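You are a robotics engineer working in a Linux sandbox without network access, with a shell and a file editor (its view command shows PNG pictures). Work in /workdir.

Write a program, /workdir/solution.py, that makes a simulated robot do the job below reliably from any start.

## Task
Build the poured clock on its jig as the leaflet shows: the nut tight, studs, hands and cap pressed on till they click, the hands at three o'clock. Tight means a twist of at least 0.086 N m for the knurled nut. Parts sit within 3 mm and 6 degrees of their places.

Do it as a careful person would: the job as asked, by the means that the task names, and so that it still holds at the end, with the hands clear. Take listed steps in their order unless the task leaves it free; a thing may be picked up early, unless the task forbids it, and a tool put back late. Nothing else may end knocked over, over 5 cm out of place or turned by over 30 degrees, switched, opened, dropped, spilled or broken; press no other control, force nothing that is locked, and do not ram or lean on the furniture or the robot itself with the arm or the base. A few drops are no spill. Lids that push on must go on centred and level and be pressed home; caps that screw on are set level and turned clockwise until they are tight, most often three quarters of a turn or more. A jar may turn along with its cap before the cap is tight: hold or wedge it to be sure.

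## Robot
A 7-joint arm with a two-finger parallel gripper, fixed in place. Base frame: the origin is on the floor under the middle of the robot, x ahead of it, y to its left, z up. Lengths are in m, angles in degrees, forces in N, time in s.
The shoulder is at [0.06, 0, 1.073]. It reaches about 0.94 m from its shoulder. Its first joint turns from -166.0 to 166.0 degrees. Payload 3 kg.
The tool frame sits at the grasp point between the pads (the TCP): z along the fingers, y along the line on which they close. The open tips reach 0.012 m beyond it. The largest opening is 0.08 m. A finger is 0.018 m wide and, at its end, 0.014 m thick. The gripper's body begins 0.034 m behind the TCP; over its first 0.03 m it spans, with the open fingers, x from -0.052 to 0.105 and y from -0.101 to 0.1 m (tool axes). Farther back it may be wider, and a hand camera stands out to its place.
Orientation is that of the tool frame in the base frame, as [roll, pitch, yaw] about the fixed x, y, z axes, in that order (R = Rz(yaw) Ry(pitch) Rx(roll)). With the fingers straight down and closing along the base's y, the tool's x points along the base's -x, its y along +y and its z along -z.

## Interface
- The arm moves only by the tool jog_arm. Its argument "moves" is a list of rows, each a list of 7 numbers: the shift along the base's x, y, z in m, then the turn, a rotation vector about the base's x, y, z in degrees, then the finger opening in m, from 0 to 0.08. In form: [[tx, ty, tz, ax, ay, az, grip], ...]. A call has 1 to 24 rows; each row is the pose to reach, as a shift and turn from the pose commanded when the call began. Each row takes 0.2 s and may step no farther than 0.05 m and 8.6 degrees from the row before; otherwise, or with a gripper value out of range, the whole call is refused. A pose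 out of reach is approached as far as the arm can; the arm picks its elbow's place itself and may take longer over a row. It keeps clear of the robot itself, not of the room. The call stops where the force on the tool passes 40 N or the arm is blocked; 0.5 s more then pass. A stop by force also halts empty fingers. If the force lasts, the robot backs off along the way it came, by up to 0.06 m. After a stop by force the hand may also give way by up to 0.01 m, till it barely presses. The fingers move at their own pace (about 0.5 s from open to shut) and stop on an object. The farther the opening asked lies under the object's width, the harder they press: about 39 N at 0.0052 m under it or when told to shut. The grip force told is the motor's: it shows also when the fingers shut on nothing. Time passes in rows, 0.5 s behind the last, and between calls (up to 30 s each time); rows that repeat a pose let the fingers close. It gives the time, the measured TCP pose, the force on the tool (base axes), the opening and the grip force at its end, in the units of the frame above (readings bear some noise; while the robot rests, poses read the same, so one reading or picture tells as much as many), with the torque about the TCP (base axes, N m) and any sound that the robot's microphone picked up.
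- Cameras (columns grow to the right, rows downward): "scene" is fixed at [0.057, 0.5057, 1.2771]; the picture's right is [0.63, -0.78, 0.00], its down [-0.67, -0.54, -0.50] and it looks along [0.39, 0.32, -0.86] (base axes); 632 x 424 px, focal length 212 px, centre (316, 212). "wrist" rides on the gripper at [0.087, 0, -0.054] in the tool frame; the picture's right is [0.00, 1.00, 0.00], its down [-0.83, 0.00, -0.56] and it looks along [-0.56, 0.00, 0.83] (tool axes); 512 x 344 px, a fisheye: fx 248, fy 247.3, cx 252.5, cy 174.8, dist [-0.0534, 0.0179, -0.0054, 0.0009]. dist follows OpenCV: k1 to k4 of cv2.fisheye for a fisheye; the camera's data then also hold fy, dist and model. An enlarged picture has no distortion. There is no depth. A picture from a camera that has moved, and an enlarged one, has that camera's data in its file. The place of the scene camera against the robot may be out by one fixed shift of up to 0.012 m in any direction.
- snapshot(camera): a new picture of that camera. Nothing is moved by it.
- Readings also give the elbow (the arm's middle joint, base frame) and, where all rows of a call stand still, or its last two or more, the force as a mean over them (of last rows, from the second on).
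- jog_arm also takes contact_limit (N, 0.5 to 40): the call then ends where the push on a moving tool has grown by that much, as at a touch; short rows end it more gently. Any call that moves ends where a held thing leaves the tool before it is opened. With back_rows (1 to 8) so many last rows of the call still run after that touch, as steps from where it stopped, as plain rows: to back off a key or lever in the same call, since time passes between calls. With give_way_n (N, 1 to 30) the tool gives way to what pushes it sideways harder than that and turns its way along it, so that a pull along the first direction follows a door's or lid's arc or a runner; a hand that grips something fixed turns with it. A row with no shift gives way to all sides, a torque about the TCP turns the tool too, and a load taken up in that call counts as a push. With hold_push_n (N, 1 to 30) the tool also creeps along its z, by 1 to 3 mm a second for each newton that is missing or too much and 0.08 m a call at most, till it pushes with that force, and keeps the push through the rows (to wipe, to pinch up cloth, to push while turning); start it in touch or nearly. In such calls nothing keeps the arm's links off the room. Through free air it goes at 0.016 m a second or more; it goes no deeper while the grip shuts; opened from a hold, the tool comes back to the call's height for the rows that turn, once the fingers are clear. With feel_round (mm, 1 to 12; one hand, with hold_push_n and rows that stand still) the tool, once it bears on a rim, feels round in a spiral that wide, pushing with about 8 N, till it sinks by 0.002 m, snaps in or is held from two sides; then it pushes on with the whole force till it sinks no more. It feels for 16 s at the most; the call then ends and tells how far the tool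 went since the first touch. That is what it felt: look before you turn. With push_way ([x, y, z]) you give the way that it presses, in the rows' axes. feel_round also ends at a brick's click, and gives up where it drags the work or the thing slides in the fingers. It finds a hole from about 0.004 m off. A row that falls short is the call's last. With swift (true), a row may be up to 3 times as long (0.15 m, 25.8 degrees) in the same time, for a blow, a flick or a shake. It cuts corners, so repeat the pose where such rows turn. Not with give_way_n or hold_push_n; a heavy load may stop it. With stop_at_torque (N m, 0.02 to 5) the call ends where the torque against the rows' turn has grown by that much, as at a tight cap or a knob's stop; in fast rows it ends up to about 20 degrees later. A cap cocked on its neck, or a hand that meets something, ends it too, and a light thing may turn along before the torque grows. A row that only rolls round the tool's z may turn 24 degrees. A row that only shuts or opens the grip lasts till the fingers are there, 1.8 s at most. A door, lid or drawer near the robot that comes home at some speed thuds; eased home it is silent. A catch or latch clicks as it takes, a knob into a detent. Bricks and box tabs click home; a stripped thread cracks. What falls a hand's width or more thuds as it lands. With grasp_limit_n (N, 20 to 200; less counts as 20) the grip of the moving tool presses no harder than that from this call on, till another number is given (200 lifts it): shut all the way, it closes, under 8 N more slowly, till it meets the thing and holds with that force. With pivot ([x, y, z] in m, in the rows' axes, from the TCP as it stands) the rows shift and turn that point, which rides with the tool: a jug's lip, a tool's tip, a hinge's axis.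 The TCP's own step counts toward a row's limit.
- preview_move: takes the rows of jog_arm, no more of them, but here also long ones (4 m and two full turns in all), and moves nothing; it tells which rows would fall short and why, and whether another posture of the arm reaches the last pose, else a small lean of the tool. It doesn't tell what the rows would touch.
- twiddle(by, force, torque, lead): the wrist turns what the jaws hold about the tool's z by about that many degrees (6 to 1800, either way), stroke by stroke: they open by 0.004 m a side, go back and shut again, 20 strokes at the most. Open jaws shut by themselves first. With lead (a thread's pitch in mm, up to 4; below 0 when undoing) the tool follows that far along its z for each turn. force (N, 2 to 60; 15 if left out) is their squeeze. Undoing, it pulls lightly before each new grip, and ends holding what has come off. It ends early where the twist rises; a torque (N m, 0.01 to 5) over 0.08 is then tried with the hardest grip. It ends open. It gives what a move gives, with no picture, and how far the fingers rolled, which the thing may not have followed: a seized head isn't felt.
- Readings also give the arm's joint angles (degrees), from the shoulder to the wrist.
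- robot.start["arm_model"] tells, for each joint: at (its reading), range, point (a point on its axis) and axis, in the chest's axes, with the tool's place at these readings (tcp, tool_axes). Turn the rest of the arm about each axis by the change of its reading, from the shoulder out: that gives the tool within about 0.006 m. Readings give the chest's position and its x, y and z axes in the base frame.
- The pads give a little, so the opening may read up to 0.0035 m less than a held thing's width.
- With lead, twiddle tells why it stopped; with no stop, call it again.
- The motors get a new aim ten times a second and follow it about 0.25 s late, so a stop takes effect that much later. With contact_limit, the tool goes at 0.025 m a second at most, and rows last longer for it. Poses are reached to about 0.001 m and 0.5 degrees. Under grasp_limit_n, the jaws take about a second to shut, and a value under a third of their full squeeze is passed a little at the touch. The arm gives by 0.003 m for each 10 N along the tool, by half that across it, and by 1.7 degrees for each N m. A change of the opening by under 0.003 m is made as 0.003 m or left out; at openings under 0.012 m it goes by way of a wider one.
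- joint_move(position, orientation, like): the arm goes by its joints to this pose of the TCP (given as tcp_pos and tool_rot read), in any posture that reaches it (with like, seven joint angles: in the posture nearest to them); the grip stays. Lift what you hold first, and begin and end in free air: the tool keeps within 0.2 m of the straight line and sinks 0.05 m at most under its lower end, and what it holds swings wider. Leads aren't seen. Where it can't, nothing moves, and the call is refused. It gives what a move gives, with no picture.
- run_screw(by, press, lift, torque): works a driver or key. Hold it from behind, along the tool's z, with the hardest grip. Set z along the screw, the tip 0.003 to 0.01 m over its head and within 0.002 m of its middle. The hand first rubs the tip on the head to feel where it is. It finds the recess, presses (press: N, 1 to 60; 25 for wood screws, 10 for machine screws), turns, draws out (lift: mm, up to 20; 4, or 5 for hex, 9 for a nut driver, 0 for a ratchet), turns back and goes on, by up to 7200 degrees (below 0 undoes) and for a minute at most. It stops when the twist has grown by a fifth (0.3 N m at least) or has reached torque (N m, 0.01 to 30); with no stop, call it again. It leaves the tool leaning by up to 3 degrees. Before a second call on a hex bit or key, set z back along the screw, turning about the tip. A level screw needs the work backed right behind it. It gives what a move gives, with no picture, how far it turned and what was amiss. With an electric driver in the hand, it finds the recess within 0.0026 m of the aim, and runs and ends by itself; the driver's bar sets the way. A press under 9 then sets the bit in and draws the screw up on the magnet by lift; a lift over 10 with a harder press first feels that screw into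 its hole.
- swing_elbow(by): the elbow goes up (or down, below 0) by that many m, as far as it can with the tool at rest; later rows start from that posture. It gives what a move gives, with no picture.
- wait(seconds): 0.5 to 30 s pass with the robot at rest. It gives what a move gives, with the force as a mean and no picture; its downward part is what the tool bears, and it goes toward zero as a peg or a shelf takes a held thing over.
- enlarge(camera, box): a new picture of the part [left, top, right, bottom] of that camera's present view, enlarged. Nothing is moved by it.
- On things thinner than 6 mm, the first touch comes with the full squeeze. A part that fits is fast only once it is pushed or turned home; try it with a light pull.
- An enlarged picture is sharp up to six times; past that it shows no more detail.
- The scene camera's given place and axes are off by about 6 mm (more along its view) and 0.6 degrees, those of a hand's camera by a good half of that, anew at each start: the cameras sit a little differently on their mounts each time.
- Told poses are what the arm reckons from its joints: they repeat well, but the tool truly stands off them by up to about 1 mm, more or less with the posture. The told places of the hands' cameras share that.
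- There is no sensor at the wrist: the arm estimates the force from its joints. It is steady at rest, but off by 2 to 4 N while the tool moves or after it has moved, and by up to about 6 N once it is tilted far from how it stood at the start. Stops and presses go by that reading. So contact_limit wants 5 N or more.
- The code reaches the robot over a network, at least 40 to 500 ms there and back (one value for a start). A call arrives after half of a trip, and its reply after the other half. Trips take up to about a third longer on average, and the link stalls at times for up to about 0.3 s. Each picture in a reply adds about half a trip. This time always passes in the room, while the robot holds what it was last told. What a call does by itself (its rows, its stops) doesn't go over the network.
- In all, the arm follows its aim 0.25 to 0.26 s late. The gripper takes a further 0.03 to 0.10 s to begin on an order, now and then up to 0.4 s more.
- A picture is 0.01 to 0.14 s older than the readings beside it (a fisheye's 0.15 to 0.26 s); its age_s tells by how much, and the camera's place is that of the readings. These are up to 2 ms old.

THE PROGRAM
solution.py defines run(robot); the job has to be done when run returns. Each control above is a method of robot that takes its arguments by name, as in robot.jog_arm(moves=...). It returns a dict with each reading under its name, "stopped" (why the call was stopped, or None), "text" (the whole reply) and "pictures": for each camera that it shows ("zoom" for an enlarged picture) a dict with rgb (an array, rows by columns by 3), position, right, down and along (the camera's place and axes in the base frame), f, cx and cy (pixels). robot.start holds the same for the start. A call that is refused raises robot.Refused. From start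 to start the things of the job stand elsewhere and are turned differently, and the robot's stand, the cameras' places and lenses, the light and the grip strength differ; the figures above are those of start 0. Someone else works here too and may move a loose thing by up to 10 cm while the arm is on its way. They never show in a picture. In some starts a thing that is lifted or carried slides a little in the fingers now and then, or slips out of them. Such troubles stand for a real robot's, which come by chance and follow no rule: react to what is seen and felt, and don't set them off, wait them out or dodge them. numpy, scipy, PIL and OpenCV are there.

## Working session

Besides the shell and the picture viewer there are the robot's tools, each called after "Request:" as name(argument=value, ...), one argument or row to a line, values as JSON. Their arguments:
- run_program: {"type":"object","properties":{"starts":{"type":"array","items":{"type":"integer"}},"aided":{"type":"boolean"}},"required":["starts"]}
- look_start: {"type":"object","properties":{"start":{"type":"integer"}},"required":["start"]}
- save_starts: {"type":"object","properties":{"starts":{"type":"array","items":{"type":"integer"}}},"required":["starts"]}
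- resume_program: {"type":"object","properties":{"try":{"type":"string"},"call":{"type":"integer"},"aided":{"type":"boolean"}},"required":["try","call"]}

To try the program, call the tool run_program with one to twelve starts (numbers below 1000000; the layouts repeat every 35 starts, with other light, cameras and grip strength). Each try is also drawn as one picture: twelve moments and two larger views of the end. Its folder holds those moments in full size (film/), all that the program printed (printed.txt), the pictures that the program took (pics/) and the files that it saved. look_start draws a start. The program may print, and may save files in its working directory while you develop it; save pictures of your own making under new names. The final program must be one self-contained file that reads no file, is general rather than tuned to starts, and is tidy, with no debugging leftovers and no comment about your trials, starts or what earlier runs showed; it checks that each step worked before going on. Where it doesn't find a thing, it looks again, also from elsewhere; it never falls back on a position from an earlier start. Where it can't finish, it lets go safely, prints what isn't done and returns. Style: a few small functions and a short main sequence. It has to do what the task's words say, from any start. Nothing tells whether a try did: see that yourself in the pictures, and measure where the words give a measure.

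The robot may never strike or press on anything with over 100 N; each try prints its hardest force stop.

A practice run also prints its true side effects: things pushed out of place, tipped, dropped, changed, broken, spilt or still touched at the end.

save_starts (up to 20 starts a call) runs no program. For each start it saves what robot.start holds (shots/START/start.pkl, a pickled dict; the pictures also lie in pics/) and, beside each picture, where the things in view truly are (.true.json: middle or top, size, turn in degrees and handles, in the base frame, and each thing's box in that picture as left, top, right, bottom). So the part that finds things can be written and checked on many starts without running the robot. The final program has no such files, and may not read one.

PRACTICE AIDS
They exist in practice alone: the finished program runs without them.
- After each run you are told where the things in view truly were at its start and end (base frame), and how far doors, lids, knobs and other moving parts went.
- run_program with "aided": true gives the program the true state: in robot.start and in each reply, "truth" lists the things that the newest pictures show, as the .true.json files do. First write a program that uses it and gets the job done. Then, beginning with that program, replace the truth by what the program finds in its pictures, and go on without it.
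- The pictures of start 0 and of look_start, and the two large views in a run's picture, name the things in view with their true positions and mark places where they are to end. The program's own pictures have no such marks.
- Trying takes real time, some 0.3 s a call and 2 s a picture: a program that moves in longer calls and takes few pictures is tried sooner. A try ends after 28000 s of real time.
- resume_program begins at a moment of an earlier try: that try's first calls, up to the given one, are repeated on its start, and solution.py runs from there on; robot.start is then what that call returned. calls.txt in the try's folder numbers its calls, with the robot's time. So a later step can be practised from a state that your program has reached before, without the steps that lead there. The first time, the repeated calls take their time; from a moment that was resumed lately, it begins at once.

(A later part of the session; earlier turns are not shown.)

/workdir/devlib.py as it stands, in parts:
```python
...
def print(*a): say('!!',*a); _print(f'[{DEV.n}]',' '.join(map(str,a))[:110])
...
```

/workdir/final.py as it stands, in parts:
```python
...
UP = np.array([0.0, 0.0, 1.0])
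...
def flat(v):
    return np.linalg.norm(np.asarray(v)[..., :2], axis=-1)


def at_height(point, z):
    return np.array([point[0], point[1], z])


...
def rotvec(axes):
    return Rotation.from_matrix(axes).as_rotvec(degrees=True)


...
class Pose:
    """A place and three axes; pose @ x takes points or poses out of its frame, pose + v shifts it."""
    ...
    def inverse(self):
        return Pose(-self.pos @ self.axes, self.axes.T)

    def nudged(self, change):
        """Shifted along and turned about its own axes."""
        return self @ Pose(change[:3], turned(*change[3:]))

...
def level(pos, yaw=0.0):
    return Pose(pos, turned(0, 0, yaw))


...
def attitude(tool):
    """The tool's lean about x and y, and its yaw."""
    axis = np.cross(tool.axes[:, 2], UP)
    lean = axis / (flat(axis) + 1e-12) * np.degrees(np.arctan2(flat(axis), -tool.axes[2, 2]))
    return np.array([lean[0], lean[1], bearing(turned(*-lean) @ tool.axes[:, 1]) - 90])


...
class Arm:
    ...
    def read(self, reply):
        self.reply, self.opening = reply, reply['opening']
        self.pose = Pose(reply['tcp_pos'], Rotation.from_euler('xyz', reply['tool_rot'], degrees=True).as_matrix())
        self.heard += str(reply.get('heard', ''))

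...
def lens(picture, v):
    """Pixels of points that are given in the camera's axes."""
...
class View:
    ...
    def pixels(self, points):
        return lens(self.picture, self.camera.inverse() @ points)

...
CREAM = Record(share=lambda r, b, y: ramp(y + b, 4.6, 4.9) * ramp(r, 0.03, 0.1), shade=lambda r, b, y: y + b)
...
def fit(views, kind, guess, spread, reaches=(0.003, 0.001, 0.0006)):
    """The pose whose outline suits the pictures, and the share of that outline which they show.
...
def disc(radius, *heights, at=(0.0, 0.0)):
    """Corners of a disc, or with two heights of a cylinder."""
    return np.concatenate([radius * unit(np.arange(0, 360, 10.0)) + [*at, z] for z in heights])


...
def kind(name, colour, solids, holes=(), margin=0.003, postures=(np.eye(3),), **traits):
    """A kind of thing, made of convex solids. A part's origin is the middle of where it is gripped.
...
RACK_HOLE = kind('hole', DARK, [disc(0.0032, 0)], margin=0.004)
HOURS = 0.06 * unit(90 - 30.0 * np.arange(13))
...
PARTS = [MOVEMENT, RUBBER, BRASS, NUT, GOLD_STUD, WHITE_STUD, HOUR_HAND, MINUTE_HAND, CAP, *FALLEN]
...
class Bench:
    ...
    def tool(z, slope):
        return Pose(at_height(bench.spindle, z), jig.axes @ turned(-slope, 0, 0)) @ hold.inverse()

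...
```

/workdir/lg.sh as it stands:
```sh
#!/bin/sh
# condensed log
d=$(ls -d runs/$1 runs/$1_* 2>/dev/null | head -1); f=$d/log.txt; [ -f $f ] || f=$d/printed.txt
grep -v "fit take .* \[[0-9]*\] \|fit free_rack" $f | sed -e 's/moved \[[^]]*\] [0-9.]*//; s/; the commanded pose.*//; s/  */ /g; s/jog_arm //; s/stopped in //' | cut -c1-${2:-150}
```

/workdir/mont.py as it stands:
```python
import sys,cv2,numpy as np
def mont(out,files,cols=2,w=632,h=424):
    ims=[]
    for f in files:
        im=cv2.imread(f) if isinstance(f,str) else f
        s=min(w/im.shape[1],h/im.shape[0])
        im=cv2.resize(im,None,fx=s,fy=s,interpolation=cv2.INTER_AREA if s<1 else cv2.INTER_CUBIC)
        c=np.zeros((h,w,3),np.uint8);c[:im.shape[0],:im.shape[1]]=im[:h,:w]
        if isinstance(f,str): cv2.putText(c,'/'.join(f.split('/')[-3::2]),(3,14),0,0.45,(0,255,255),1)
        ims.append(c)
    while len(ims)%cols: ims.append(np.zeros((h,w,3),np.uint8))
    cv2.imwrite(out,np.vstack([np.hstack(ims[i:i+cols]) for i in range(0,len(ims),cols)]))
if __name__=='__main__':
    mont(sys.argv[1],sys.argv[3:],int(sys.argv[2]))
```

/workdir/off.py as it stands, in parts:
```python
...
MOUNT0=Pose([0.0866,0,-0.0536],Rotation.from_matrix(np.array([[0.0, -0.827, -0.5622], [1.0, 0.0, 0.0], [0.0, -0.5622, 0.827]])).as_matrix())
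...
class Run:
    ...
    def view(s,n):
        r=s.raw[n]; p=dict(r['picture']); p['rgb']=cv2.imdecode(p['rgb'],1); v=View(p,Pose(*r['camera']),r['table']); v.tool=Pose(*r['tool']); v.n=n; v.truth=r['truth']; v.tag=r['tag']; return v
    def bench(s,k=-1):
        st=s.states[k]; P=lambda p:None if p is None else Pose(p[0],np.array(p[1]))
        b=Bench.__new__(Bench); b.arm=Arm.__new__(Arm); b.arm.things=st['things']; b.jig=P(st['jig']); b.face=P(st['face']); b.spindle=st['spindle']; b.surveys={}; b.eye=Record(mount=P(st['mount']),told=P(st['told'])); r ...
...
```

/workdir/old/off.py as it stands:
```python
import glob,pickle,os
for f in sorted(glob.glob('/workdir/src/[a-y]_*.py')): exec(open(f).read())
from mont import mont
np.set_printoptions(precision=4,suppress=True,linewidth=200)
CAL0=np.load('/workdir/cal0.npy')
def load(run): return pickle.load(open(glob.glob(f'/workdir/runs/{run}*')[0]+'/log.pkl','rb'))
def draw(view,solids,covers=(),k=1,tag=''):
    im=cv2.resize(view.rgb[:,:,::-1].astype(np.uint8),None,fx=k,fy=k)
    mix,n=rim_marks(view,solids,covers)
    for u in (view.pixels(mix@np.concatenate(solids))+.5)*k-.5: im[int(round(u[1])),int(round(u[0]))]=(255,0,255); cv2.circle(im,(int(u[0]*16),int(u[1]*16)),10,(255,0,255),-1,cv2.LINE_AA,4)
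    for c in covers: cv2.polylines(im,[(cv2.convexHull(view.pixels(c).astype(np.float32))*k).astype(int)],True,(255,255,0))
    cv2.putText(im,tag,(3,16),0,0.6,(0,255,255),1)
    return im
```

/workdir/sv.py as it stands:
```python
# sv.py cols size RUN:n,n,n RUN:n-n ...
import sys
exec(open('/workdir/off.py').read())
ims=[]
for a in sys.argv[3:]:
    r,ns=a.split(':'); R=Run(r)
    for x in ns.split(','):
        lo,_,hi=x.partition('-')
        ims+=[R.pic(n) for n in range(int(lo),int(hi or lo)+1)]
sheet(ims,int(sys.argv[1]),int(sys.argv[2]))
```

```bash
cd /workdir && ./lg.sh 030_start8 170 | grep -v "ring_pose" | tail -50; for s in 0 1 2 3 4 5 6 7 8 9 13 14 17; do for r in 028 029 030; do f=runs/${r}_start$s/printed.txt; [ -f $f ] && (echo -n "$r $s: "; grep " held \[" $f | sed -e 's/.*held \[ *\([^]]*\)\].*/\1/' | awk '{printf "(%.1f %.1f) ",$1,$3}'; echo); done; done
```

```text
[68 125] grip at [0.074 0.118 0.751] yaw 0 lean 0 shift 0 tips -1.5 w 0.012 clear [19. 16. 22. 28. 55.] over -110
[70 129] fit take white stud [26, 27, 31] [ 0.6215 -0.3725 0.7515] yaw -0.3 tilt 0.1 q 1.00 | true [ 0.5 -0.5 -3.5] yaw 93.0 tilt 0 z [0.74, 0.756]
[72 134] # [0.6241, -0.3744, 0.7671] F [-1.6, -1.3, 0.3] w 0.0 row 2: the force on the tool passed its limit at 40 N (the 
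clear_studs: it is not in the fingers
[74 137] == clear_studs
[80 144] fit examine white stud upright [33, 34] [ 0.6329 -0.3574 0.7472] yaw -18.7 tilt 60.8 q 0.65 | true [-1.9 -2.6 -1.2] yaw 137.0 tilt 90 z [0.738, 0.754]
[80 144] fit examine white stud lying [33, 34] [ 0.6333 -0.3574 0.7464] yaw -132.2 tilt 0.0 q 0.91 | true [-2.3 -2.6 -0.4] yaw 137.0 tilt 90 z [0.738, 0.754]
[80 144] == stand_up 
[86 165] grip at [0.055 0.116 0.746] yaw 3 lean 0 shift 0 tips -4.0 w 0.016 clear [15. 11. 15. 21. 48.] over -108
[88 168] fit take white stud(lying) [33, 34, 38] [ 0.6334 -0.3575 0.7458] yaw -133.6 tilt 1.0 q 1.00 | true [-2.4 -2.5 0.2] yaw 137.0 tilt 90 z [0.738, 0.754]
[93 179] fit look_at_held white stud(lying) [39] [ 0.4658 -0.1119 0.762 ] yaw -62.9 tilt 0.3 q 0.48 | true [ 1.2 -2.1 -0. ] yaw -157.0 tilt 85 z [0.753, 0.771]
[93 179] held [-0.0178 1.8641 7.2793] w 0.0154 40.0 aim-pose [-0.131 0.2912 -0.1939] [-7, 21, -6, 150, 11, 10, -54]
[95 182] lowered: tool-goal [-0.3489 -0.1107 0.7305] F [-3.9, -0.1, 1.1]
[101 190] fit examine white stud upright [40, 41] [ 0.4656 -0.1113 0.7455] yaw -0.1 tilt 0.0 q 0.59 | true [ 1.4 -2.7 0.5] yaw -147.0 tilt 90 z [0.738, 0.754]
[101 190] fit examine white stud lying [40, 41] [ 0.4651 -0.1106 0.7457] yaw -57.2 tilt 0.0 q 0.85 | true [ 1.9 -3.4 0.3] yaw -147.0 tilt 90 z [0.738, 0.754]
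[104 216] fit take white stud(lying) [40, 41, 42] [ 0.4651 -0.1106 0.7457] yaw -56.6 tilt 0.2 q 0.81 | true [ 1.9 -3.4 0.3] yaw -147.0 tilt 90 z [0.738, 0.754]
[110 229] fit look_at_held white stud(lying) [43] [ 0.4416 -0.3137 0.7822] yaw 135.5 tilt 72.7 q 0.61 | true [-0.6 -0.3 -5.2] yaw -7.0 tilt 17 z [0.767, 0.788]
[110 229] held [-0.861 0.0957 8.634 ] w 0.0106 40.0 aim-pose [-0.1051 -0.1121 0.1206] [-72, 28, 23, 132, -126, 9, 115]
[112 234] # [0.4396, -0.3119, 0.7692] F [-3.1, 0.3, 1.9] w 0.0106 row 7: touch
[112 234] lowered: tool-goal [-0.0771 0.3869 1.871 ] F [-3.1, 0.3, 1.9]
[120 244] fit examine gold stud lying [45, 46] [ 0.5428 -0.3239 0.7468] yaw 134.4 tilt 0.0 q 0.95 | true [-2.8 1.9 0.2] yaw 45.0 tilt 90 z [0.739, 0.756]
[120 244] == stand_up 
[126 256] grip at [0.095 0.028 0.747] yaw -91 lean 0 shift 5 tips 3.2 w 0.009 clear [ 6. 11. 21. 2. 46.] over -202
[128 261] fit take gold stud(lying) [45, 46, 50] [ 0.5427 -0.3239 0.7471] yaw 134.9 tilt 0.8 q 0.77 | true [-2.7 1.9 -0.1] yaw 45.0 tilt 90 z [0.739, 0.756]
[134 275] fit look_at_held gold stud(lying) [51] [ 0.4664 -0.113 0.7619] yaw -60.2 tilt 0.4 q 0.70 | true [ 1.6 -3. 0.1] yaw -150.0 tilt 90 z [0.754, 0.771]
[134 275] held [ 4.8429 0.1769 15.2545] w 0.0083 40.0 aim-pose [0.2104 0.0912 0.2088] [-46, 22, 24, 148, -36, 15, -18]
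[136 278] lowered: tool-goal [-0.2189 -0.0723 -0.2693] F [-1.0, 1.3, 0.7]
[142 286] fit examine gold stud lying [52, 53] [ 0.4662 -0.1135 0.7472] yaw -59.4 tilt 0.0 q 1.00 | true [ 1.8 -2.5 -0.2] yaw -150.0 tilt 90 z [0.739, 0.756]
[145 301] fit take gold stud(lying) [52, 53, 54] [ 0.4661 -0.1135 0.747 ] yaw -59.3 tilt 0.2 q 0.98 | true [ 1.9 -2.5 -0. ] yaw -150.0 tilt 90 z [0.739, 0.756]
[151 314] fit look_at_held gold stud(lying) [55] [ 0.4681 -0.3395 0.7805] yaw 133.4 tilt 73.2 q 0.80 | true [-1.1 1.5 -3.5] yaw 55.0 tilt 17 z [0.767, 0.788]
[151 314] held [-1.5632 -0.0222 10.7753] w 0.0138 40.1 aim-pose [0.0064 0.6203 0.0428] [-70, 32, 22, 128, -116, 8, 105]
[153 318] # [0.4639, -0.3339, 0.7696] F [-1.9, -1.6, 0.4] w 0.0138 row 7: touch
[153 318] lowered: tool-goal [ 0.4145 -0.0077 0.5898] F [-1.9, -1.6, 0.4]
[159 327] == put_washer rubber washer
[167 338] fit examine rubber washer upright [60, 61] [ 0.2253 -0.3404 0.7578] yaw -0.1 tilt 0.0 q 1.00 | true [-0.3 0.4 0.2] yaw 48.0 tilt 0 z [0.757, 0.76]
[167 338] grip at [ 0.331 -0.185 0.758] yaw -30 lean 0 shift 0 tips -3.0 w 0.028 clear [224. 210. 154. 231. 166.] over -398
[169 342] fit take rubber washer [60, 61, 62] [ 0.2252 -0.3404 0.7583] yaw 0.0 tilt 0.5 q 1.00 | true [-0.2 0.4 -0.3] yaw 48.0 tilt 0 z [0.757, 0.76]
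[174 352] fit look_at_held rubber washer [63] [ 0.5909 -0.2369 0.8323] yaw 30.0 tilt 0.1 q 0.92 | true [-0.9 -0.1 0.7] yaw 79.0 tilt 0 z [0.831, 0.834]
[174 352] held [-0.159 0.077 9.1471] w 0.0267 14.8 aim-pose [-0.6217 -0.1069 0.1685] [-69, 36, 46, 118, -40, 42, 47]
[176 357] lowered: tool-goal [-0.1481 0.1266 0.3528] F [-1.4, 1.2, 2.3]
[181 364] # [0.5904, -0.237, 0.7893] F [-1.4, -0.9, 1.6] w 0.0115 row 9: touch
[181 364] touch 0.3
[181 364] == lay_face
[186 376] fit find_face face [65] [ 0.7302 -0.0038 0.7789] yaw -109.8 tilt 0.0 q 0.91 | true [-5.2 1.8 -2.9] yaw -110.0 tilt 0 z [0.772, 0.78]
[197 406] fit face_in_hand face [67, 68] [ 0.5325 -0.1779 0.8603] yaw -135.9 tilt 10.2 q 0.90 
[202 421] == measure_face
[210 435] # [0.5613, -0.21, 0.814] F [-2.4, -0.2, 3.0] w 0.0039 row 2: touch
[210 435] touch 17.0
Stopped at seating the face: the face does not show where it should. Not done: seating the face, the brass washer, the nut, the stud at 12, the stud at 3, the stud at 6, 
[217 448] end
028 0: (-0.4 15.2) (0.3 9.9) (0.3 9.6) (0.4 11.0) 
030 0: (-0.5 14.8) (-0.2 11.5) (0.7 9.9) (0.1 10.5) (-0.0 8.3) (0.0 9.2) (0.6 8.4) (-0.1 10.4) (0.1 10.5) (0.4 9.8) (-0.1 11.9) (0.3 9.8) (0.3 11.1) (0.1 9.8) 
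030 1: (0.0 14.7) (0.4 10.7) (-0.1 10.0) (0.1 8.6) 
030 2: (-0.0 14.7) (0.4 10.3) (0.1 11.3) (-0.0 8.4) (0.7 9.4) (0.1 9.2) (0.2 10.0) (-0.1 10.6) 
030 3: (-0.2 15.3) (0.0 10.7) (0.1 10.2) (0.2 9.3) (0.3 8.6) 
030 4: (-0.2 15.1) (0.1 10.0) (0.3 10.4) (0.0 10.3) (0.7 9.8) (0.2 9.2) (0.1 9.2) 
028 5: (0.2 15.2) (0.2 10.0) (5.0 10.4) (0.1 8.6) (0.0 9.6) (0.6 8.4) (-0.2 10.0) (0.4 10.4) (-0.0 10.4) (-0.0 10.6) (0.6 10.3) (1.1 13.7) (0.4 10.4) (-0.0 9.7) (0.3 10.2) (-0.3 10.2) (1.2 14.1) (1.0 13.9) 
029 5: (-0.1 9.6) (-0.0 10.5) (0.1 9.2) 
030 6: 
030 7: (0.1 15.5) (-0.2 11.3) (-5.2 10.8) (1.4 13.5) (-4.4 8.9) 
028 8: (0.2 14.5) (-0.0 8.6) (1.0 12.1) 
030 8: (0.1 15.1) (-0.0 7.3) (-0.9 8.6) (4.8 15.3) (-1.6 10.8) (-0.2 9.1) 
030 9: (-0.1 15.1) (0.1 9.6) (-0.2 9.5) 
030 13: (0.3 14.5) (-5.1 10.5) (0.2 9.7) 
030 14: (-0.6 15.5) (0.5 10.4) (0.6 10.1) (0.2 9.0) 
028 17: (0.2 14.7) (0.6 10.1) (-0.2 9.8) (0.1 9.7) (0.3 6.8) (2.7 11.8) (0.0 9.2) (0.4 10.7) (-0.1 9.0) (0.1 10.1) 
030 17: (0.0 15.0) (0.0 10.8) (0.3 9.9) (-0.4 12.0) (3.2 7.4) (2.1 7.0) 
```

```bash
cd /workdir && grep -H -B4 -A4 "limit at 40" runs/030_start{0,8}/printed.txt runs/02[5-9]*/printed.txt | cut -d: -f2- | cut -c1-260 | sed -e 's/^runs\///; s/printed.txt//; s/  */ /g' | head -70; python3 sv.py 4 400 030_start8:26,27,31,32; ls runs/030_start8/film
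```

```text
030_start0/-[69 137] fit free_rack_hole hole [29, 30] [0.3317 0.3268 0.7545] yaw -0.0 tilt 0.0 q 1.00 moved [ 0.2 -0.5 0.5] 0.0 
030_start0/-[69 137] grip at [ 0.1 -0.008 0.756] yaw 90 lean 0 shift 0 tips -1.5 w 0.015 clear [ 6. 11. 26. 33. 51.] over -241
030_start0/-[71 143] fit take gold stud [26, 27, 31] [0.3725 0.4426 0.7559] yaw 0.2 tilt 0.3 q 0.96 moved [ 0.1 0.2 -0.3] 0.3 | true [ 0.5 0.4 -3.9] yaw -68.0 tilt 0 z [0.744, 0.76]
030_start0/-[71 143] fit take gold stud [31] [0.3726 0.4427 0.7559] yaw 0.1 tilt 0.3 q 0.92 moved [0.1 0.1 0.1] 0.0 | true [ 0.4 0.3 -3.9] yaw -68.0 tilt 0 z [0.744, 0.76]
[73 149] # jog_arm [0.3729, 0.4424, 0.767] F [-1.9, 0.1, 1.3] w 0.0137 stopped in row 1: the force on the tool passed its limit at 40 N (the 
030_start0/-[76 155] fit look_at_held gold stud [32] [0.3316 0.3264 0.7804] yaw -104.7 tilt 0.4 q 0.81 moved [-0.1 -0.2 -0.4] 0.3 | true [ 0.4 0.6 -3.4] yaw 179.0 tilt 1 z [0.768, 0.785]
030_start0/-[76 155] held [-0.1732 -0.1493 11.5387] w 0.0137 38.9 aim-pose [-0.0056 0.085 -0.1376] [31, 17, 15, 150, -18, 14, 33]
 touch; the commanded pose now lies on the row's line 
 tool-goal [0.2484 0.1923 0.2603] F [-2.3, -0.3, 0.4]
--
030_start8/-[68 125] fit free_rack_hole hole [29, 30] [ 0.4409 -0.3135 0.7539] yaw 0.0 tilt 0.0 q 1.00 moved [ 0.1 -0.5 -0.1] 0.0 
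030_start8/-[68 125] grip at [0.074 0.118 0.751] yaw 0 lean 0 shift 0 tips -1.5 w 0.012 clear [19. 16. 22. 28. 55.] over -110
030_start8/-[70 129] fit take white stud [26, 27, 31] [ 0.6215 -0.3725 0.7515] yaw -0.3 tilt 0.1 q 1.00 moved [0. 0. 0.1] 0.2 | true [ 0.5 -0.5 -3.5] yaw 93.0 tilt 0 z [0.74, 0.756]
030_start8/-[70 129] fit take white stud [31] [ 0.6214 -0.3724 0.7518] yaw -0.3 tilt 0.1 q 1.00 moved [-0.1 0.1 0.3] 0.0 | true [ 0.6 -0.6 -3.8] yaw 93.0 tilt 0 z [0.74, 0.756]
[72 134] # jog_arm [0.6241, -0.3744, 0.7671] F [-1.6, -1.3, 0.3] w 0.0 stopped in row 2: the force on the tool passed its limit at 40 N (the 
 it is not in the fingers
030_start8/-[74 137] == clear_studs
030_start8/-[80 144] fit examine white stud upright [33, 34] [ 0.6329 -0.3574 0.7472] yaw -18.7 tilt 60.8 q 0.65 | true [-1.9 -2.6 -1.2] yaw 137.0 tilt 90 z [0.738, 0.754]
030_start8/-[80 144] fit examine white stud lying [33, 34] [ 0.6333 -0.3574 0.7464] yaw -132.2 tilt 0.0 q 0.91 | true [-2.3 -2.6 -0.4] yaw 137.0 tilt 90 z [0.738, 0.754]
00_0s.png
01_14s.png
02_37s.png
03_69s.png
04_88s.png
05_121s.png
06_172s.png
07_228s.png
08_274s.png
09_334s.png
10_392s.png
11_448s.png
```

View /workdir/pics/m.png

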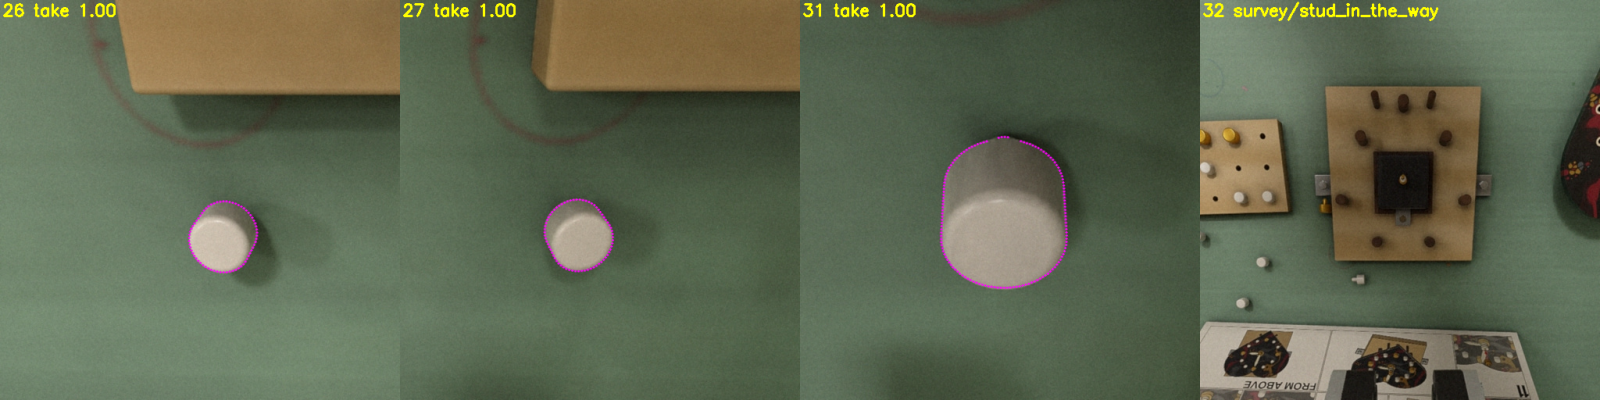

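```bash
cd /workdir && cat > u3.py <<'EOF'
exec(open('/workdir/off.py').read())
for run in ('030_start17','028_start17','030_start2'):
    R=Run(run); print(run)
    for f in R.fits:
        if len(f['views'])==2 and f['who'] in('examine','free_rack_hole') and f['views'][0]<62:
            k=RACK_HOLE if f['kind']=='hole' else [p for p in PARTS if p.name==f['kind'] and np.allclose(p.solids[0][:3],f['solids'][0][:3])][0]
            if k.stance=='inverted': continue
            V=[R.view(n) for n in f['views']]; P=Pose(*f['pose'])
            s=[fit([v],k,P,np.array([.002,.002,.00001,.01,.01,.01]),(0.002,0.001,0.0006)) for v in V]
            print(f['kind'],f['views'],round(f['q'],2),[round(x[1],2) for x in s],np.round(R.bench().jig.axes.T@(s[0][0].pos-s[1][0].pos)*1e3,2), [round(attitude(v.tool)[2],1) for v in V],np.round(V[0].tool.pos,3))
EOF
python3 u3.py; python3 sv.py 4 400 030_start17:26,27,36,37 030_start0:116-119
```

```text
030_start17
movement [19, 20] 0.63 [np.float64(0.78), np.float64(0.98)] [0.05 1.   0.  ] [np.float64(45.7), np.float64(45.4)] [0.153 0.619 0.852]
gold stud [26, 27] 0.64 [np.float64(0.96), np.float64(0.96)] [-0.48  1.09  0.  ] [np.float64(45.9), np.float64(45.4)] [0.289 0.624 0.851]
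gold stud [30, 31] 0.6 [np.float64(0.98), np.float64(0.91)] [-0.06  0.76  0.29] [np.float64(45.6), np.float64(45.7)] [0.141 0.624 0.851]
white stud [33, 34] 0.85 [np.float64(1.0), np.float64(1.0)] [-0.03  0.57 -0.02] [np.float64(45.8), np.float64(45.5)] [0.391 0.725 0.853]
hole [36, 37] 0.67 [np.float64(1.0), np.float64(1.0)] [-0.1  1.   0. ] [np.float64(45.7), np.float64(45.7)] [0.358 0.633 0.85 ]
hole [38, 39] 0.67 [np.float64(1.0), np.float64(1.0)] [-0.36  1.24  0.  ] [np.float64(45.7), np.float64(45.3)] [0.383 0.61  0.85 ]
hole [40, 41] 0.71 [np.float64(1.0), np.float64(1.0)] [0.08 1.13 0.  ] [np.float64(45.2), np.float64(45.2)] [0.36  0.633 0.85 ]
white stud [45, 46] 0.66 [np.float64(1.0), np.float64(1.0)] [-0.97  1.39  0.  ] [np.float64(45.6), np.float64(45.7)] [0.354 0.784 0.86 ]
hole [48, 49] 0.68 [np.float64(1.0), np.float64(1.0)] [-0.13  0.95  0.  ] [np.float64(45.8), np.float64(45.4)] [0.383 0.61  0.85 ]
hole [50, 51] 0.68 [np.float64(1.0), np.float64(1.0)] [-0.07  1.12  0.  ] [np.float64(45.4), np.float64(45.4)] [0.407 0.587 0.85 ]
hole [52, 53] 0.67 [np.float64(1.0), np.float64(1.0)] [-0.24  0.94  0.  ] [np.float64(45.4), np.float64(45.5)] [0.384 0.61  0.85 ]
hole [54, 55] 0.66 [np.float64(1.0), np.float64(1.0)] [-0.64  1.81  0.  ] [np.float64(45.5), np.float64(45.6)] [0.383 0.656 0.85 ]
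hole [56, 57] 0.69 [np.float64(1.0), np.float64(1.0)] [-0.19  0.79  0.  ] [np.float64(45.5), np.float64(45.6)] [0.383 0.657 0.85 ]
hole [58, 59] 0.62 [np.float64(1.0), np.float64(1.0)] [-0.13  1.12  0.  ] [np.float64(45.5), np.float64(45.5)] [0.454 0.588 0.85 ]
hole [60, 61] 0.71 [np.float64(1.0), np.float64(1.0)] [-0.18  0.72  0.  ] [np.float64(45.5), np.float64(45.6)] [0.428 0.656 0.85 ]
028_start17
movement [19, 20] 0.85 [np.float64(0.77), np.float64(0.92)] [-0.    0.33 -0.  ] [np.float64(45.3), np.float64(45.3)] [0.151 0.621 0.852]
gold stud [26, 27] 0.98 [np.float64(0.98), np.float64(0.98)] [0.01 0.1  0.  ] [np.float64(45.4), np.float64(45.4)] [0.288 0.624 0.851]
hole [29, 30] 1.0 [np.float64(1.0), np.float64(1.0)] [0.02 0.16 0.  ] [np.float64(44.9), np.float64(44.9)] [0.361 0.633 0.851]
white stud [34, 35] 1.0 [np.float64(1.0), np.float64(1.0)] [-0.13  0.54  0.  ] [np.float64(45.1), np.float64(45.1)] [0.356 0.784 0.86 ]
hole [37, 38] 1.0 [np.float64(1.0), np.float64(1.0)] [-0.02  0.24  0.  ] [np.float64(44.9), np.float64(45.1)] [0.384 0.61  0.851]
white stud [42, 43] 1.0 [np.float64(1.0), np.float64(1.0)] [-0.05  0.48  0.  ] [np.float64(45.2), np.float64(45.3)] [0.391 0.724 0.853]
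hole [45, 46] 1.0 [np.float64(1.0), np.float64(1.0)] [-0.05  0.22  0.  ] [np.float64(45.3), np.float64(45.3)] [0.407 0.586 0.85 ]Traceback (most recent call last):
  File "/workdir/u3.py", line 6, in <module>
    k=RACK_HOLE if f['kind']=='hole' else [p for p in PARTS if p.name==f['kind'] and np.allclose(p.solids[0][:3],f['solids'][0][:3])][0]
                                          ~~~~~~~~~~~~~~~~~~~~~~~~~~~~~~~~~~~~~~~~~~~~~~~~~~~~~~~~~~~~~~~~~~~~~~~~~~~~~~~~~~~~~~~~~~~^^^
IndexError: list index out of range
```

View /workdir/pics/m.png

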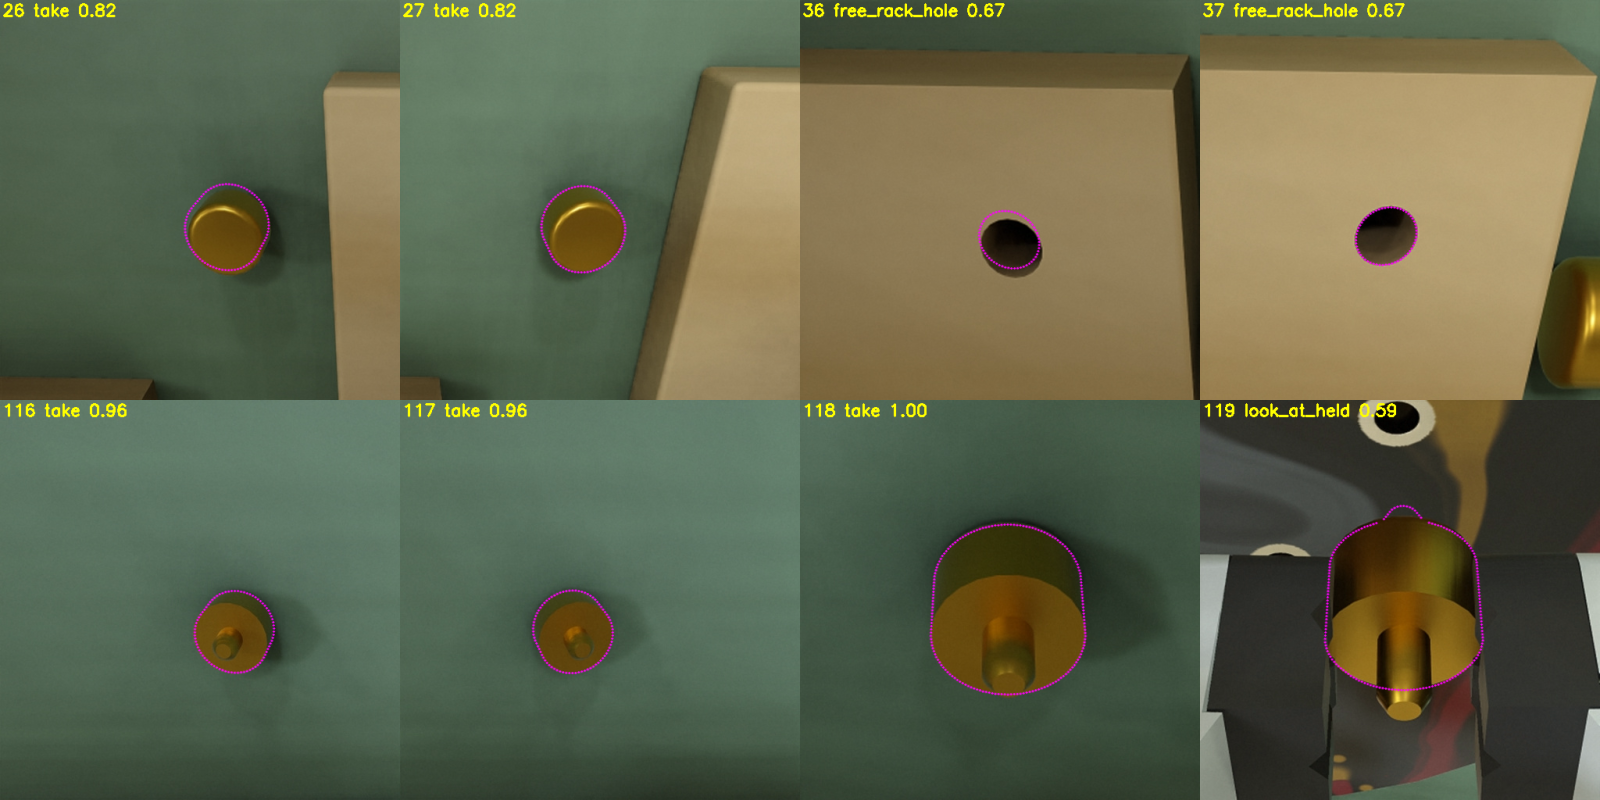

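```bash
cd /workdir && cat > u4.py <<'EOF'
exec(open('/workdir/off.py').read())
import sys
for run in sys.argv[1:]:
    R=Run(run); b=R.bench(1); d=b.eye.told.inverse()@b.eye.mount
    ns=[n for n,v in R.raw.items() if 'calibrate' in v['tag'] and 'find_face' not in v['tag']][-6:]
    V=[R.view(n) for n in ns]; fs={f['views'][0]:f for f in R.fits if f['who']=='ring_pose' and f['views'][0] in ns}
    seen=[v.pixels(Pose(*fs[v.n]['pose'])@HOURS) for v in V]; face=Pose(*fs[ns[1]]['pose']); face=level(at_height(face.pos,.78),face.yaw); eye=b.eye
    def gaps(v):
        mount, marks = eye.told.nudged(v[:6]), face.nudged([v[6], v[7], 0, 0, 0, v[8]]) @ HOURS
        errors = [(lens(view.picture, (view.tool @ mount).inverse() @ marks) - uv) / view.picture['f'] for view, uv in zip(V, seen)]
        return np.concatenate([np.ravel(errors), v[:3] / 10, v[3:6] / 1000])
    best = least_squares(gaps, np.zeros(9), x_scale=[0.001] * 3 + [0.3] * 3 + [0.001, 0.001, 1])
    e=best.fun[:-6].reshape(6,13,2)
    print(run,d.pos*1e3,rotvec(d.axes),'| re',best.x[:3]*1e3,best.x[3:6],'std',round(np.std(best.fun)*1e3,2), 'perview',np.round(np.sqrt((e**2).mean((1,2)))*1e3,2),'told',np.round(eye.told.pos*1e3,2),np.round(rotvec(MOUNT0.axes.T@eye.told.axes),2))
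EOF
python3 u4.py 028_start17 030_start17 028_start5 028_start0 030_start0 028_start8 030_start8 030_start1 030_start2 030_start3 030_start4 030_start7 030_start9 030_start13 030_start14
```

```text
028_start17 [-3.1993 -0.3782 -0.1268] [ 0.0735 -0.3089 -0.3574] | re [-3.1993 -0.3782 -0.1268] [ 0.0735 -0.3089 -0.3574] std 0.8 perview [1.01 0.48 1.21 0.67 0.77 0.47] told [ 85.9   0.6 -53.9] [ 0.02  0.07 -0.07]
030_start17 [-3.3663  0.0205  0.1613] [ 0.1767 -0.1005 -0.7894] | re [-3.3663  0.0205  0.1613] [ 0.1767 -0.1005 -0.7894] std 1.21 perview [1.34 1.38 1.47 1.24 1.24 0.49] told [ 85.9   0.6 -53.9] [ 0.02  0.07 -0.07]
028_start5 [-2.0921 -0.5019 -3.3792] [-0.0808 -0.0815 -0.0814] | re [-2.0921 -0.5019 -3.3792] [-0.0808 -0.0815 -0.0814] std 0.78 perview [0.41 0.57 0.33 1.31 1.01 0.66] told [ 85.6   0.3 -53.6] [-0.06  0.03 -0.07]
028_start0 [-1.0545 -0.9118 -2.3358] [0.0124 0.3047 0.2984] | re [-1.0545 -0.9118 -2.3358] [0.0124 0.3047 0.2984] std 0.66 perview [0.74 0.68 0.65 0.71 0.78 0.37] told [ 87.19   0.3  -53.45] [-0.04 -0.02  0.02]
030_start0 [-0.9318 -1.0142 -2.3335] [-0.0194  0.2545  0.2329] | re [-0.9318 -1.0142 -2.3335] [-0.0194  0.2545  0.2329] std 0.57 perview [0.77 0.51 0.61 0.24 0.51 0.68] told [ 87.19   0.3  -53.45] [-0.04 -0.02  0.02]
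028_start8 [ 0.1837  2.9039 -0.7598] [0.2114 0.1617 0.2162] | re [ 0.1837  2.9039 -0.7598] [0.2114 0.1617 0.2162] std 0.86 perview [0.76 0.52 0.72 0.8  1.19 1.09] told [ 87.5  -0.6 -53.7] [ 0.    0.01 -0.04]
030_start8 [ 0.3085  3.314  -0.6274] [0.3389 0.1496 0.1567] | re [ 0.3085  3.314  -0.6274] [0.3389 0.1496 0.1567] std 0.67 perview [0.4  0.52 0.64 1.07 0.78 0.49] told [ 87.5  -0.6 -53.7] [ 0.    0.01 -0.04]
030_start1 [-1.7426  0.3825  1.8391] [-0.2101 -0.0159  0.0821] | re [-1.7426  0.3825  1.8391] [-0.2101 -0.0159  0.0821] std 0.52 perview [0.47 0.46 0.58 0.34 0.57 0.68] told [ 86.8   1.5 -53.4] [ 0.08  0.01 -0.04]
030_start2 [ 0.4256 -2.5558  4.0923] [-0.0724  0.0223 -0.271 ] | re [ 0.4256 -2.5558  4.0923] [-0.0724  0.0223 -0.271 ] std 0.81 perview [1.04 0.88 0.72 0.78 0.56 0.86] told [ 86.7   -0.71 -53.7 ] [0.03 0.04 0.  ]
030_start3 [-0.0514  4.8491  2.2282] [-0.1479  0.1146  0.0125] | re [-0.0514  4.8491  2.2282] [-0.1479  0.1146  0.0125] std 0.8 perview [0.79 0.62 0.52 1.2  0.8  0.77] told [ 88.2   -0.15 -53.6 ] [-0.09  0.03  0.03]
030_start4 [ 3.65   -0.9312  2.6257] [ 0.0002 -0.1884  0.1261] | re [ 3.65   -0.9311  2.6257] [ 0.0002 -0.1884  0.1261] std 0.71 perview [0.3  0.69 0.89 0.68 1.02 0.52] told [ 86.79  -1.3  -53.55] [-0.06 -0.05  0.04]
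030_start7 [ 1.8018  3.8644 -3.3323] [-0.1091  0.3969 -0.2259] | re [ 1.8018  3.8644 -3.3323] [-0.1091  0.3969 -0.2259] std 0.71 perview [0.26 0.67 0.89 0.87 0.87 0.59] told [ 87.3   -1.21 -53.6 ] [ 0.02 -0.02 -0.01]
030_start9 [-2.0828 -1.6265 -4.3737] [0.2655 0.0239 0.4441] | re [-2.0828 -1.6265 -4.3737] [0.2655 0.0239 0.4441] std 0.82 perview [0.72 0.81 0.68 1.24 0.85 0.51] told [ 87.2   1.1 -53.4] [ 0.03  0.02 -0.01]
030_start13 [ 4.1285 -2.7502 -0.2809] [-0.0183 -0.2966 -0.2308] | re [ 4.1285 -2.7502 -0.2809] [-0.0183 -0.2966 -0.2308] std 0.86 perview [1.12 0.88 0.89 0.95 0.73 0.54] told [ 86.4  -1.1 -53.6] [0.01 0.02 0.07]
030_start14 [ 0.3804 -0.3808  0.3981] [-0.1121 -0.2373  0.1377] | re [ 0.3804 -0.3808  0.3981] [-0.1121 -0.2372  0.1377] std 0.99 perview [0.89 0.88 1.5  1.17 0.87 0.43] told [ 86.3   -0.69 -53.5 ] [ 0.12 -0.   -0.01]
```

```bash
cd /workdir && cat > u5.py <<'EOF'
exec(open('/workdir/off.py').read())
import sys,re
RING=kind('ring',CREAM,[disc(0.0046,0)],[disc(0.0027,0)])
for run in sys.argv[1:]:
    R=Run(run); b=R.bench(-1); print(run)
    for f in R.fits:
        if f['who']=='look_at_held' and 'stud' in f['kind'] and f['pose'][0][2]>0.8:
            v=R.view(f['views'][0]); P=Pose(*f['pose'])
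            holes=(b.face+0.785*UP)@HOURS; h=holes[np.argmin(flat(holes-P.pos))]
            p,q=fit([v],RING,Pose(h),np.array([.002,.002,.00001,.01,.01,.01]),(0.003,0.001,0.0006))
            print(f['views'],'hole offset in tool axes',np.round((p.pos-h)@v.tool.axes*1e3,2)[:2],round(q,2),'held-guess',np.round((P.pos-f['guess'][0])@v.tool.axes*1e3,2))
EOF
python3 u5.py 028_start5 030_start0 030_start2; ./lg.sh 028_start5 140 | grep "set_stud\|lowered\|pressed\|first touch" | tail -40
```

```text
028_start5
[73] hole offset in tool axes [ 0.02 -0.35] 1.0 held-guess [ 0.22 -0.34 -0.57]
[78] hole offset in tool axes [-1.31 -0.48] 1.0 held-guess [ 0.21 -0.35 -0.41]
[85] hole offset in tool axes [ 0.72 -0.66] 1.0 held-guess [ 0.14 -0.31 -0.35]
[92] hole offset in tool axes [-0.51 -0.28] 1.0 held-guess [ 0.19 -0.22  0.1 ]
[97] hole offset in tool axes [-0.81 -0.3 ] 1.0 held-guess [ 0.01 -0.29 -0.04]
[102] hole offset in tool axes [-0.45 -0.38] 1.0 held-guess [ 0.04 -0.48 -0.56]
[107] hole offset in tool axes [-0.74 -1.04] 1.0 held-guess [ 0.   -0.33  0.07]
[112] hole offset in tool axes [ 0.25 -1.1 ] 1.0 held-guess [-0.03 -0.35 -0.56]
[117] hole offset in tool axes [-0.09 -0.28] 1.0 held-guess [ 0.02 -0.24 -0.18]
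[122] hole offset in tool axes [ 1.01 -0.02] 1.0 held-guess [ 0.03 -0.22 -0.28]
[132] hole offset in tool axes [0.14 0.66] 1.0 held-guess [ 0.05 -0.73 -0.41]
[142] hole offset in tool axes [-0.31 -0.83] 1.0 held-guess [ 0.16 -0.31 -0.06]
030_start0
[93] hole offset in tool axes [-0.02  0.22] 1.0 held-guess [ 0.08 -0.05 -0.38]
[104] hole offset in tool axes [ 0.39 -0.31] 1.0 held-guess [ 0.22 -0.04 -0.81]
[109] hole offset in tool axes [-0.74  0.09] 1.0 held-guess [ 0.15 -0.06  0.09]
[119] hole offset in tool axes [-0.46 -0.35] 1.0 held-guess [ 0.04  0.   -0.36]
030_start2
[72] hole offset in tool axes [-0.31  0.09] 1.0 held-guess [ 0.16  0.56 -0.18]
[77] hole offset in tool axes [-1.5   0.14] 1.0 held-guess [0.25 0.57 0.2 ]
[100 238] lowered: tool-goal [ 0.073 0.2964 -0.0857] F [0.1, 1.0, -0.8]
[121 276] lowered: tool-goal [ 0.1035 -0.1745 0.0649] F [0.2, 0.1, 1.3]
[166 386] lowered: tool-goal [ 0.1273 -0.2862 0.4495] F [-0.3, 1.0, 1.5]
[187 427] lowered: tool-goal [ 0.1689 -0.0604 0.4342] F [-1.8, 0.4, 0.5]
[226 670] == set_stud 12
[243 708] lowered: tool-goal [0. 0. 0.8257] F [-0.3, -0.5, 2.1]
[247 713] pressed True [-0.2 0.3 -0.5743]
[248 714] == set_stud 3
[266 758] lowered: tool-goal [0. 0.2 0.2494] F [-0.2, 0.1, -0.5]
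[270 764] pressed True [ 0.2 0.6 -0.9506]
[271 765] == set_stud 6
[291 808] lowered: tool-goal [ 0.1806 -0.1493 4.9881] F [-0.5, 3.0, 0.0]
[295 814] pressed True [ 0.4806 0.2507 -1.1119]
[296 816] == set_stud 9
[316 858] lowered: tool-goal [-0.0494 0.3116 1.2515] F [-0.5, 0.6, 3.2]
[320 863] pressed True [-0.0494 0.3116 0.0515]
[321 864] == set_stud 1
[337 922] lowered: tool-goal [-0.1712 0.8711 1.6714] F [0.5, 0.0, 4.4]
[341 927] pressed True [0.1288 0.3711 0.6714]
[342 928] == set_stud 2
[358 985] lowered: tool-goal [0.1242 0.8139 2.0434] F [-0.1, 1.5, 4.6]
[361 989] pressed True [-0.0758 -0.0861 0.9434]
[362 990] == set_stud 4
[380 1053] lowered: tool-goal [0.1 0.5 1.4536] F [-0.7, -0.7, 5.2]
[383 1057] pressed True [0. 0.2 0.4536]
[384 1058] == set_stud 5
[400 1116] lowered: tool-goal [-0.4176 -0.2222 1.524 ] F [0.3, 2.4, 3.8]
[404 1122] pressed True [ 0.1824 0.2778 -0.076 ]
[405 1123] == set_stud 7
[421 1180] lowered: tool-goal [0.2255 0.1281 1.6663] F [-0.1, 0.9, 1.8]
[425 1185] pressed True [ 0.0255 -0.5719 0.1663]
[426 1187] == set_stud 8
[442 1242] lowered: tool-goal [-0.0126 0.2536 1.3515] F [-1.3, 1.1, 2.0]
[446 1247] pressed True [-0.3126 -0.3464 -0.0485]
[447 1248] == set_stud 10
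[473 1374] lowered: tool-goal [0.182 0.0474 2.1355] F [-0.2, 0.3, 3.5]
[476 1378] pressed True [ 0.382 -0.1526 0.4355]
[477 1379] == set_stud 11
[503 1505] lowered: tool-goal [0.0744 0.5591 2.5044] F [-0.6, -0.4, 1.2]
[506 1509] pressed True [-0.1256 -0.1409 1.1044]
```

```bash
cd /workdir && for s in 9 4 1 7 14; do echo "--- $s"; ./lg.sh 030_start$s 170 | sed -n '/== lay_face/,$p' | head -14; done; ls runs/030_start9/film; python3 - <<'EOF'
import cv2,glob,numpy as np
a=cv2.imread(sorted(glob.glob('/workdir/runs/030_start9/film/*'))[-1]); print(a.shape)
f=cv2.imread('/workdir/runs/030_start9/film.png'); print(f.shape)
EOF
```

```text
--- 9
[107 193] == lay_face
[112 205] fit find_face face [41] [0.1153 0.6868 0.7797] yaw -43.4 tilt 0.0 q 0.90 | true [-3.3 -3.8 -3.7] yaw -43.0 tilt 0 z [0.772, 0.78]
[114 207] fit ring_pose face [42] [0.1155 0.6871 0.7806] yaw -43.5 tilt 0.2 q 1.00 | true [-3.5 -4.1 -4.6] yaw -43.0 tilt 0 z [0.772, 0.78]
[123 233] fit face_in_hand face [43, 44] [0.212 0.4962 0.8614] yaw -45.7 tilt 10.0 q 0.87 
[128 248] == measure_face
Stopped at seating the face: the face does not show where it should. Not done: seating the face, the brass washer, the nut, the stud at 12, the stud at 3, the stud at 6, 
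[134 260] end
--- 4
[205 475] == lay_face
[210 488] fit find_face face [68] [0.048 0.6788 0.778 ] yaw -68.4 tilt 0.0 q 0.96 | true [-6. -1.8 -2. ] yaw -68.0 tilt 0 z [0.772, 0.78]
[212 490] fit ring_pose face [69] [0.048 0.6792 0.7801] yaw -68.5 tilt 0.1 q 1.00 | true [-6. -2.2 -4.1] yaw -68.0 tilt 0 z [0.772, 0.78]
[221 516] fit face_in_hand face [70, 71] [0.2134 0.428 0.8608] yaw -47.0 tilt 10.6 q 0.89 
[226 532] == measure_face
[230 540] fit ring_pose face [72, 73] [0.272 0.4833 0.7888] yaw -45.3 tilt 3.0 q 0.98 | true [-5. -4.3 -3.8] yaw -45.0 tilt 3 z [0.776, 0.795]
[234 546] # [0.2467, 0.4547, 0.8142] F [0.8, 0.3, 1.1] w 0.0038 row 2: touch
[234 546] touch 17.2
Stopped at seating the face: the face does not show where it should. Not done: seating the face, the brass washer, the nut, the stud at 12, the stud at 3, the stud at 6, 
[241 558] end
--- 1
[126 262] == lay_face
[131 276] fit find_face face [49] [0.1189 0.8241 0.7779] yaw -63.3 tilt 0.0 q 0.86 | true [ 0.1 -1.1 -21.9] yaw -57.0 tilt 0 z [0.74, 0.772]
[133 279] fit ring_pose face [50] [0.1185 0.8223 0.7801] yaw -63.3 tilt 0.2 q 1.00 | true [ 0.5 0.7 -24.1] yaw -57.0 tilt 0 z [0.74, 0.772]
[142 306] fit face_in_hand face [51, 52] [0.2139 0.6398 0.86 ] yaw -45.8 tilt 9.9 q 0.90 
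[147 324] == measure_face
[151 333] fit ring_pose face [53, 54] [0.2713 0.6959 0.789 ] yaw -45.3 tilt 2.9 q 1.00 | true [-4.3 -4.9 -4. ] yaw -45.0 tilt 3 z [0.776, 0.795]
[154 338] # [0.2586, 0.6799, 0.826] F [1.4, 1.4, 2.4] w 0.0338 row 1: the force on the tool passed its limit at 54 N (the 
[155 340] # [0.2613, 0.6829, 0.8293] F [4.5, 6.0, 2.9] w 0.003 row 2: touch
[155 340] touch 32.3
Stopped at seating the face: the face does not show where it should. Not done: seating the face, the brass washer, the nut, the stud at 12, the stud at 3, the stud at 6, 
[162 354] end
--- 7
[152 357] == lay_face
[157 370] fit find_face face [57] [0.6748 0.4404 0.778 ] yaw -100.0 tilt 0.0 q 0.97 | true [ 0.2 -0.4 -22. ] yaw -94.0 tilt 0 z [0.74, 0.772]
[159 374] fit ring_pose face [58] [0.6747 0.4405 0.7802] yaw -100.1 tilt 0.1 q 1.00 | true [ 0.3 -0.5 -24.2] yaw -94.0 tilt 0 z [0.74, 0.772]
[168 402] fit face_in_hand face [59, 60] [0.6028 0.1502 0.8608] yaw -91.7 tilt 10.2 q 0.94 
[173 420] == measure_face
[177 431] fit ring_pose face [61, 62] [0.684 0.1498 0.7886] yaw -90.0 tilt 2.7 q 0.99 | true [-6. 0.2 -3.6] yaw -90.0 tilt 3 z [0.776, 0.795]
[181 438] # [0.6453, 0.148, 0.8151] F [-2.0, -1.4, 0.8] w 0.004 row 2: touch
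[181 438] touch 18.1
[183 442] # [0.6693, 0.1493, 0.8591] F [-1.8, -1.4, -0.9] w 0.0 row 5: the held thing left the tool
Stopped at seating the face: it slipped out of the fingers. Not done: seating the face, the brass washer, the nut, the stud at 12, the stud at 3, the stud at 6, the stud 
[185 446] end
--- 14
[133 322] == lay_face
[138 335] fit find_face face [47] [0.077 0.697 0.7779] yaw -45.0 tilt 0.0 q 0.93 | true [-5. -4. -1.9] yaw -45.0 tilt 0 z [0.772, 0.78]
[140 338] fit ring_pose face [48] [0.0771 0.697 0.7802] yaw -45.1 tilt 0.0 q 0.98 | true [-5.1 -4. -4.2] yaw -45.0 tilt 0 z [0.772, 0.78]
[149 366] fit face_in_hand face [49, 50] [0.214 0.425 0.8608] yaw -44.9 tilt 10.2 q 0.89 
[154 383] == measure_face
[158 392] fit ring_pose face [51, 52] [0.2721 0.4825 0.7889] yaw -46.5 tilt 2.5 q 0.95 | true [-4.1 -3.5 -3.9] yaw -46.0 tilt 3 z [0.776, 0.795]
[161 398] # [0.2562, 0.4639, 0.8253] F [0.0, 1.2, -0.9] w 0.0074 row 1: the force on the tool passed its limit at 45 N (the 
[162 399] # [0.2567, 0.4648, 0.8264] F [-1.8, 0.8, -0.6] w 0.0019 row 2: touch
[162 399] touch 29.4
Stopped at seating the face: the face does not show where it should. Not done: seating the face, the brass washer, the nut, the stud at 12, the stud at 3, the stud at 6, 
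[169 413] end
00_0s.png
01_14s.png
02_30s.png
03_52s.png
04_74s.png
05_106s.png
06_122s.png
07_149s.png
08_168s.png
09_200s.png
10_225s.png
11_260s.png
(400, 640, 3)
(1000, 1280, 3)
```

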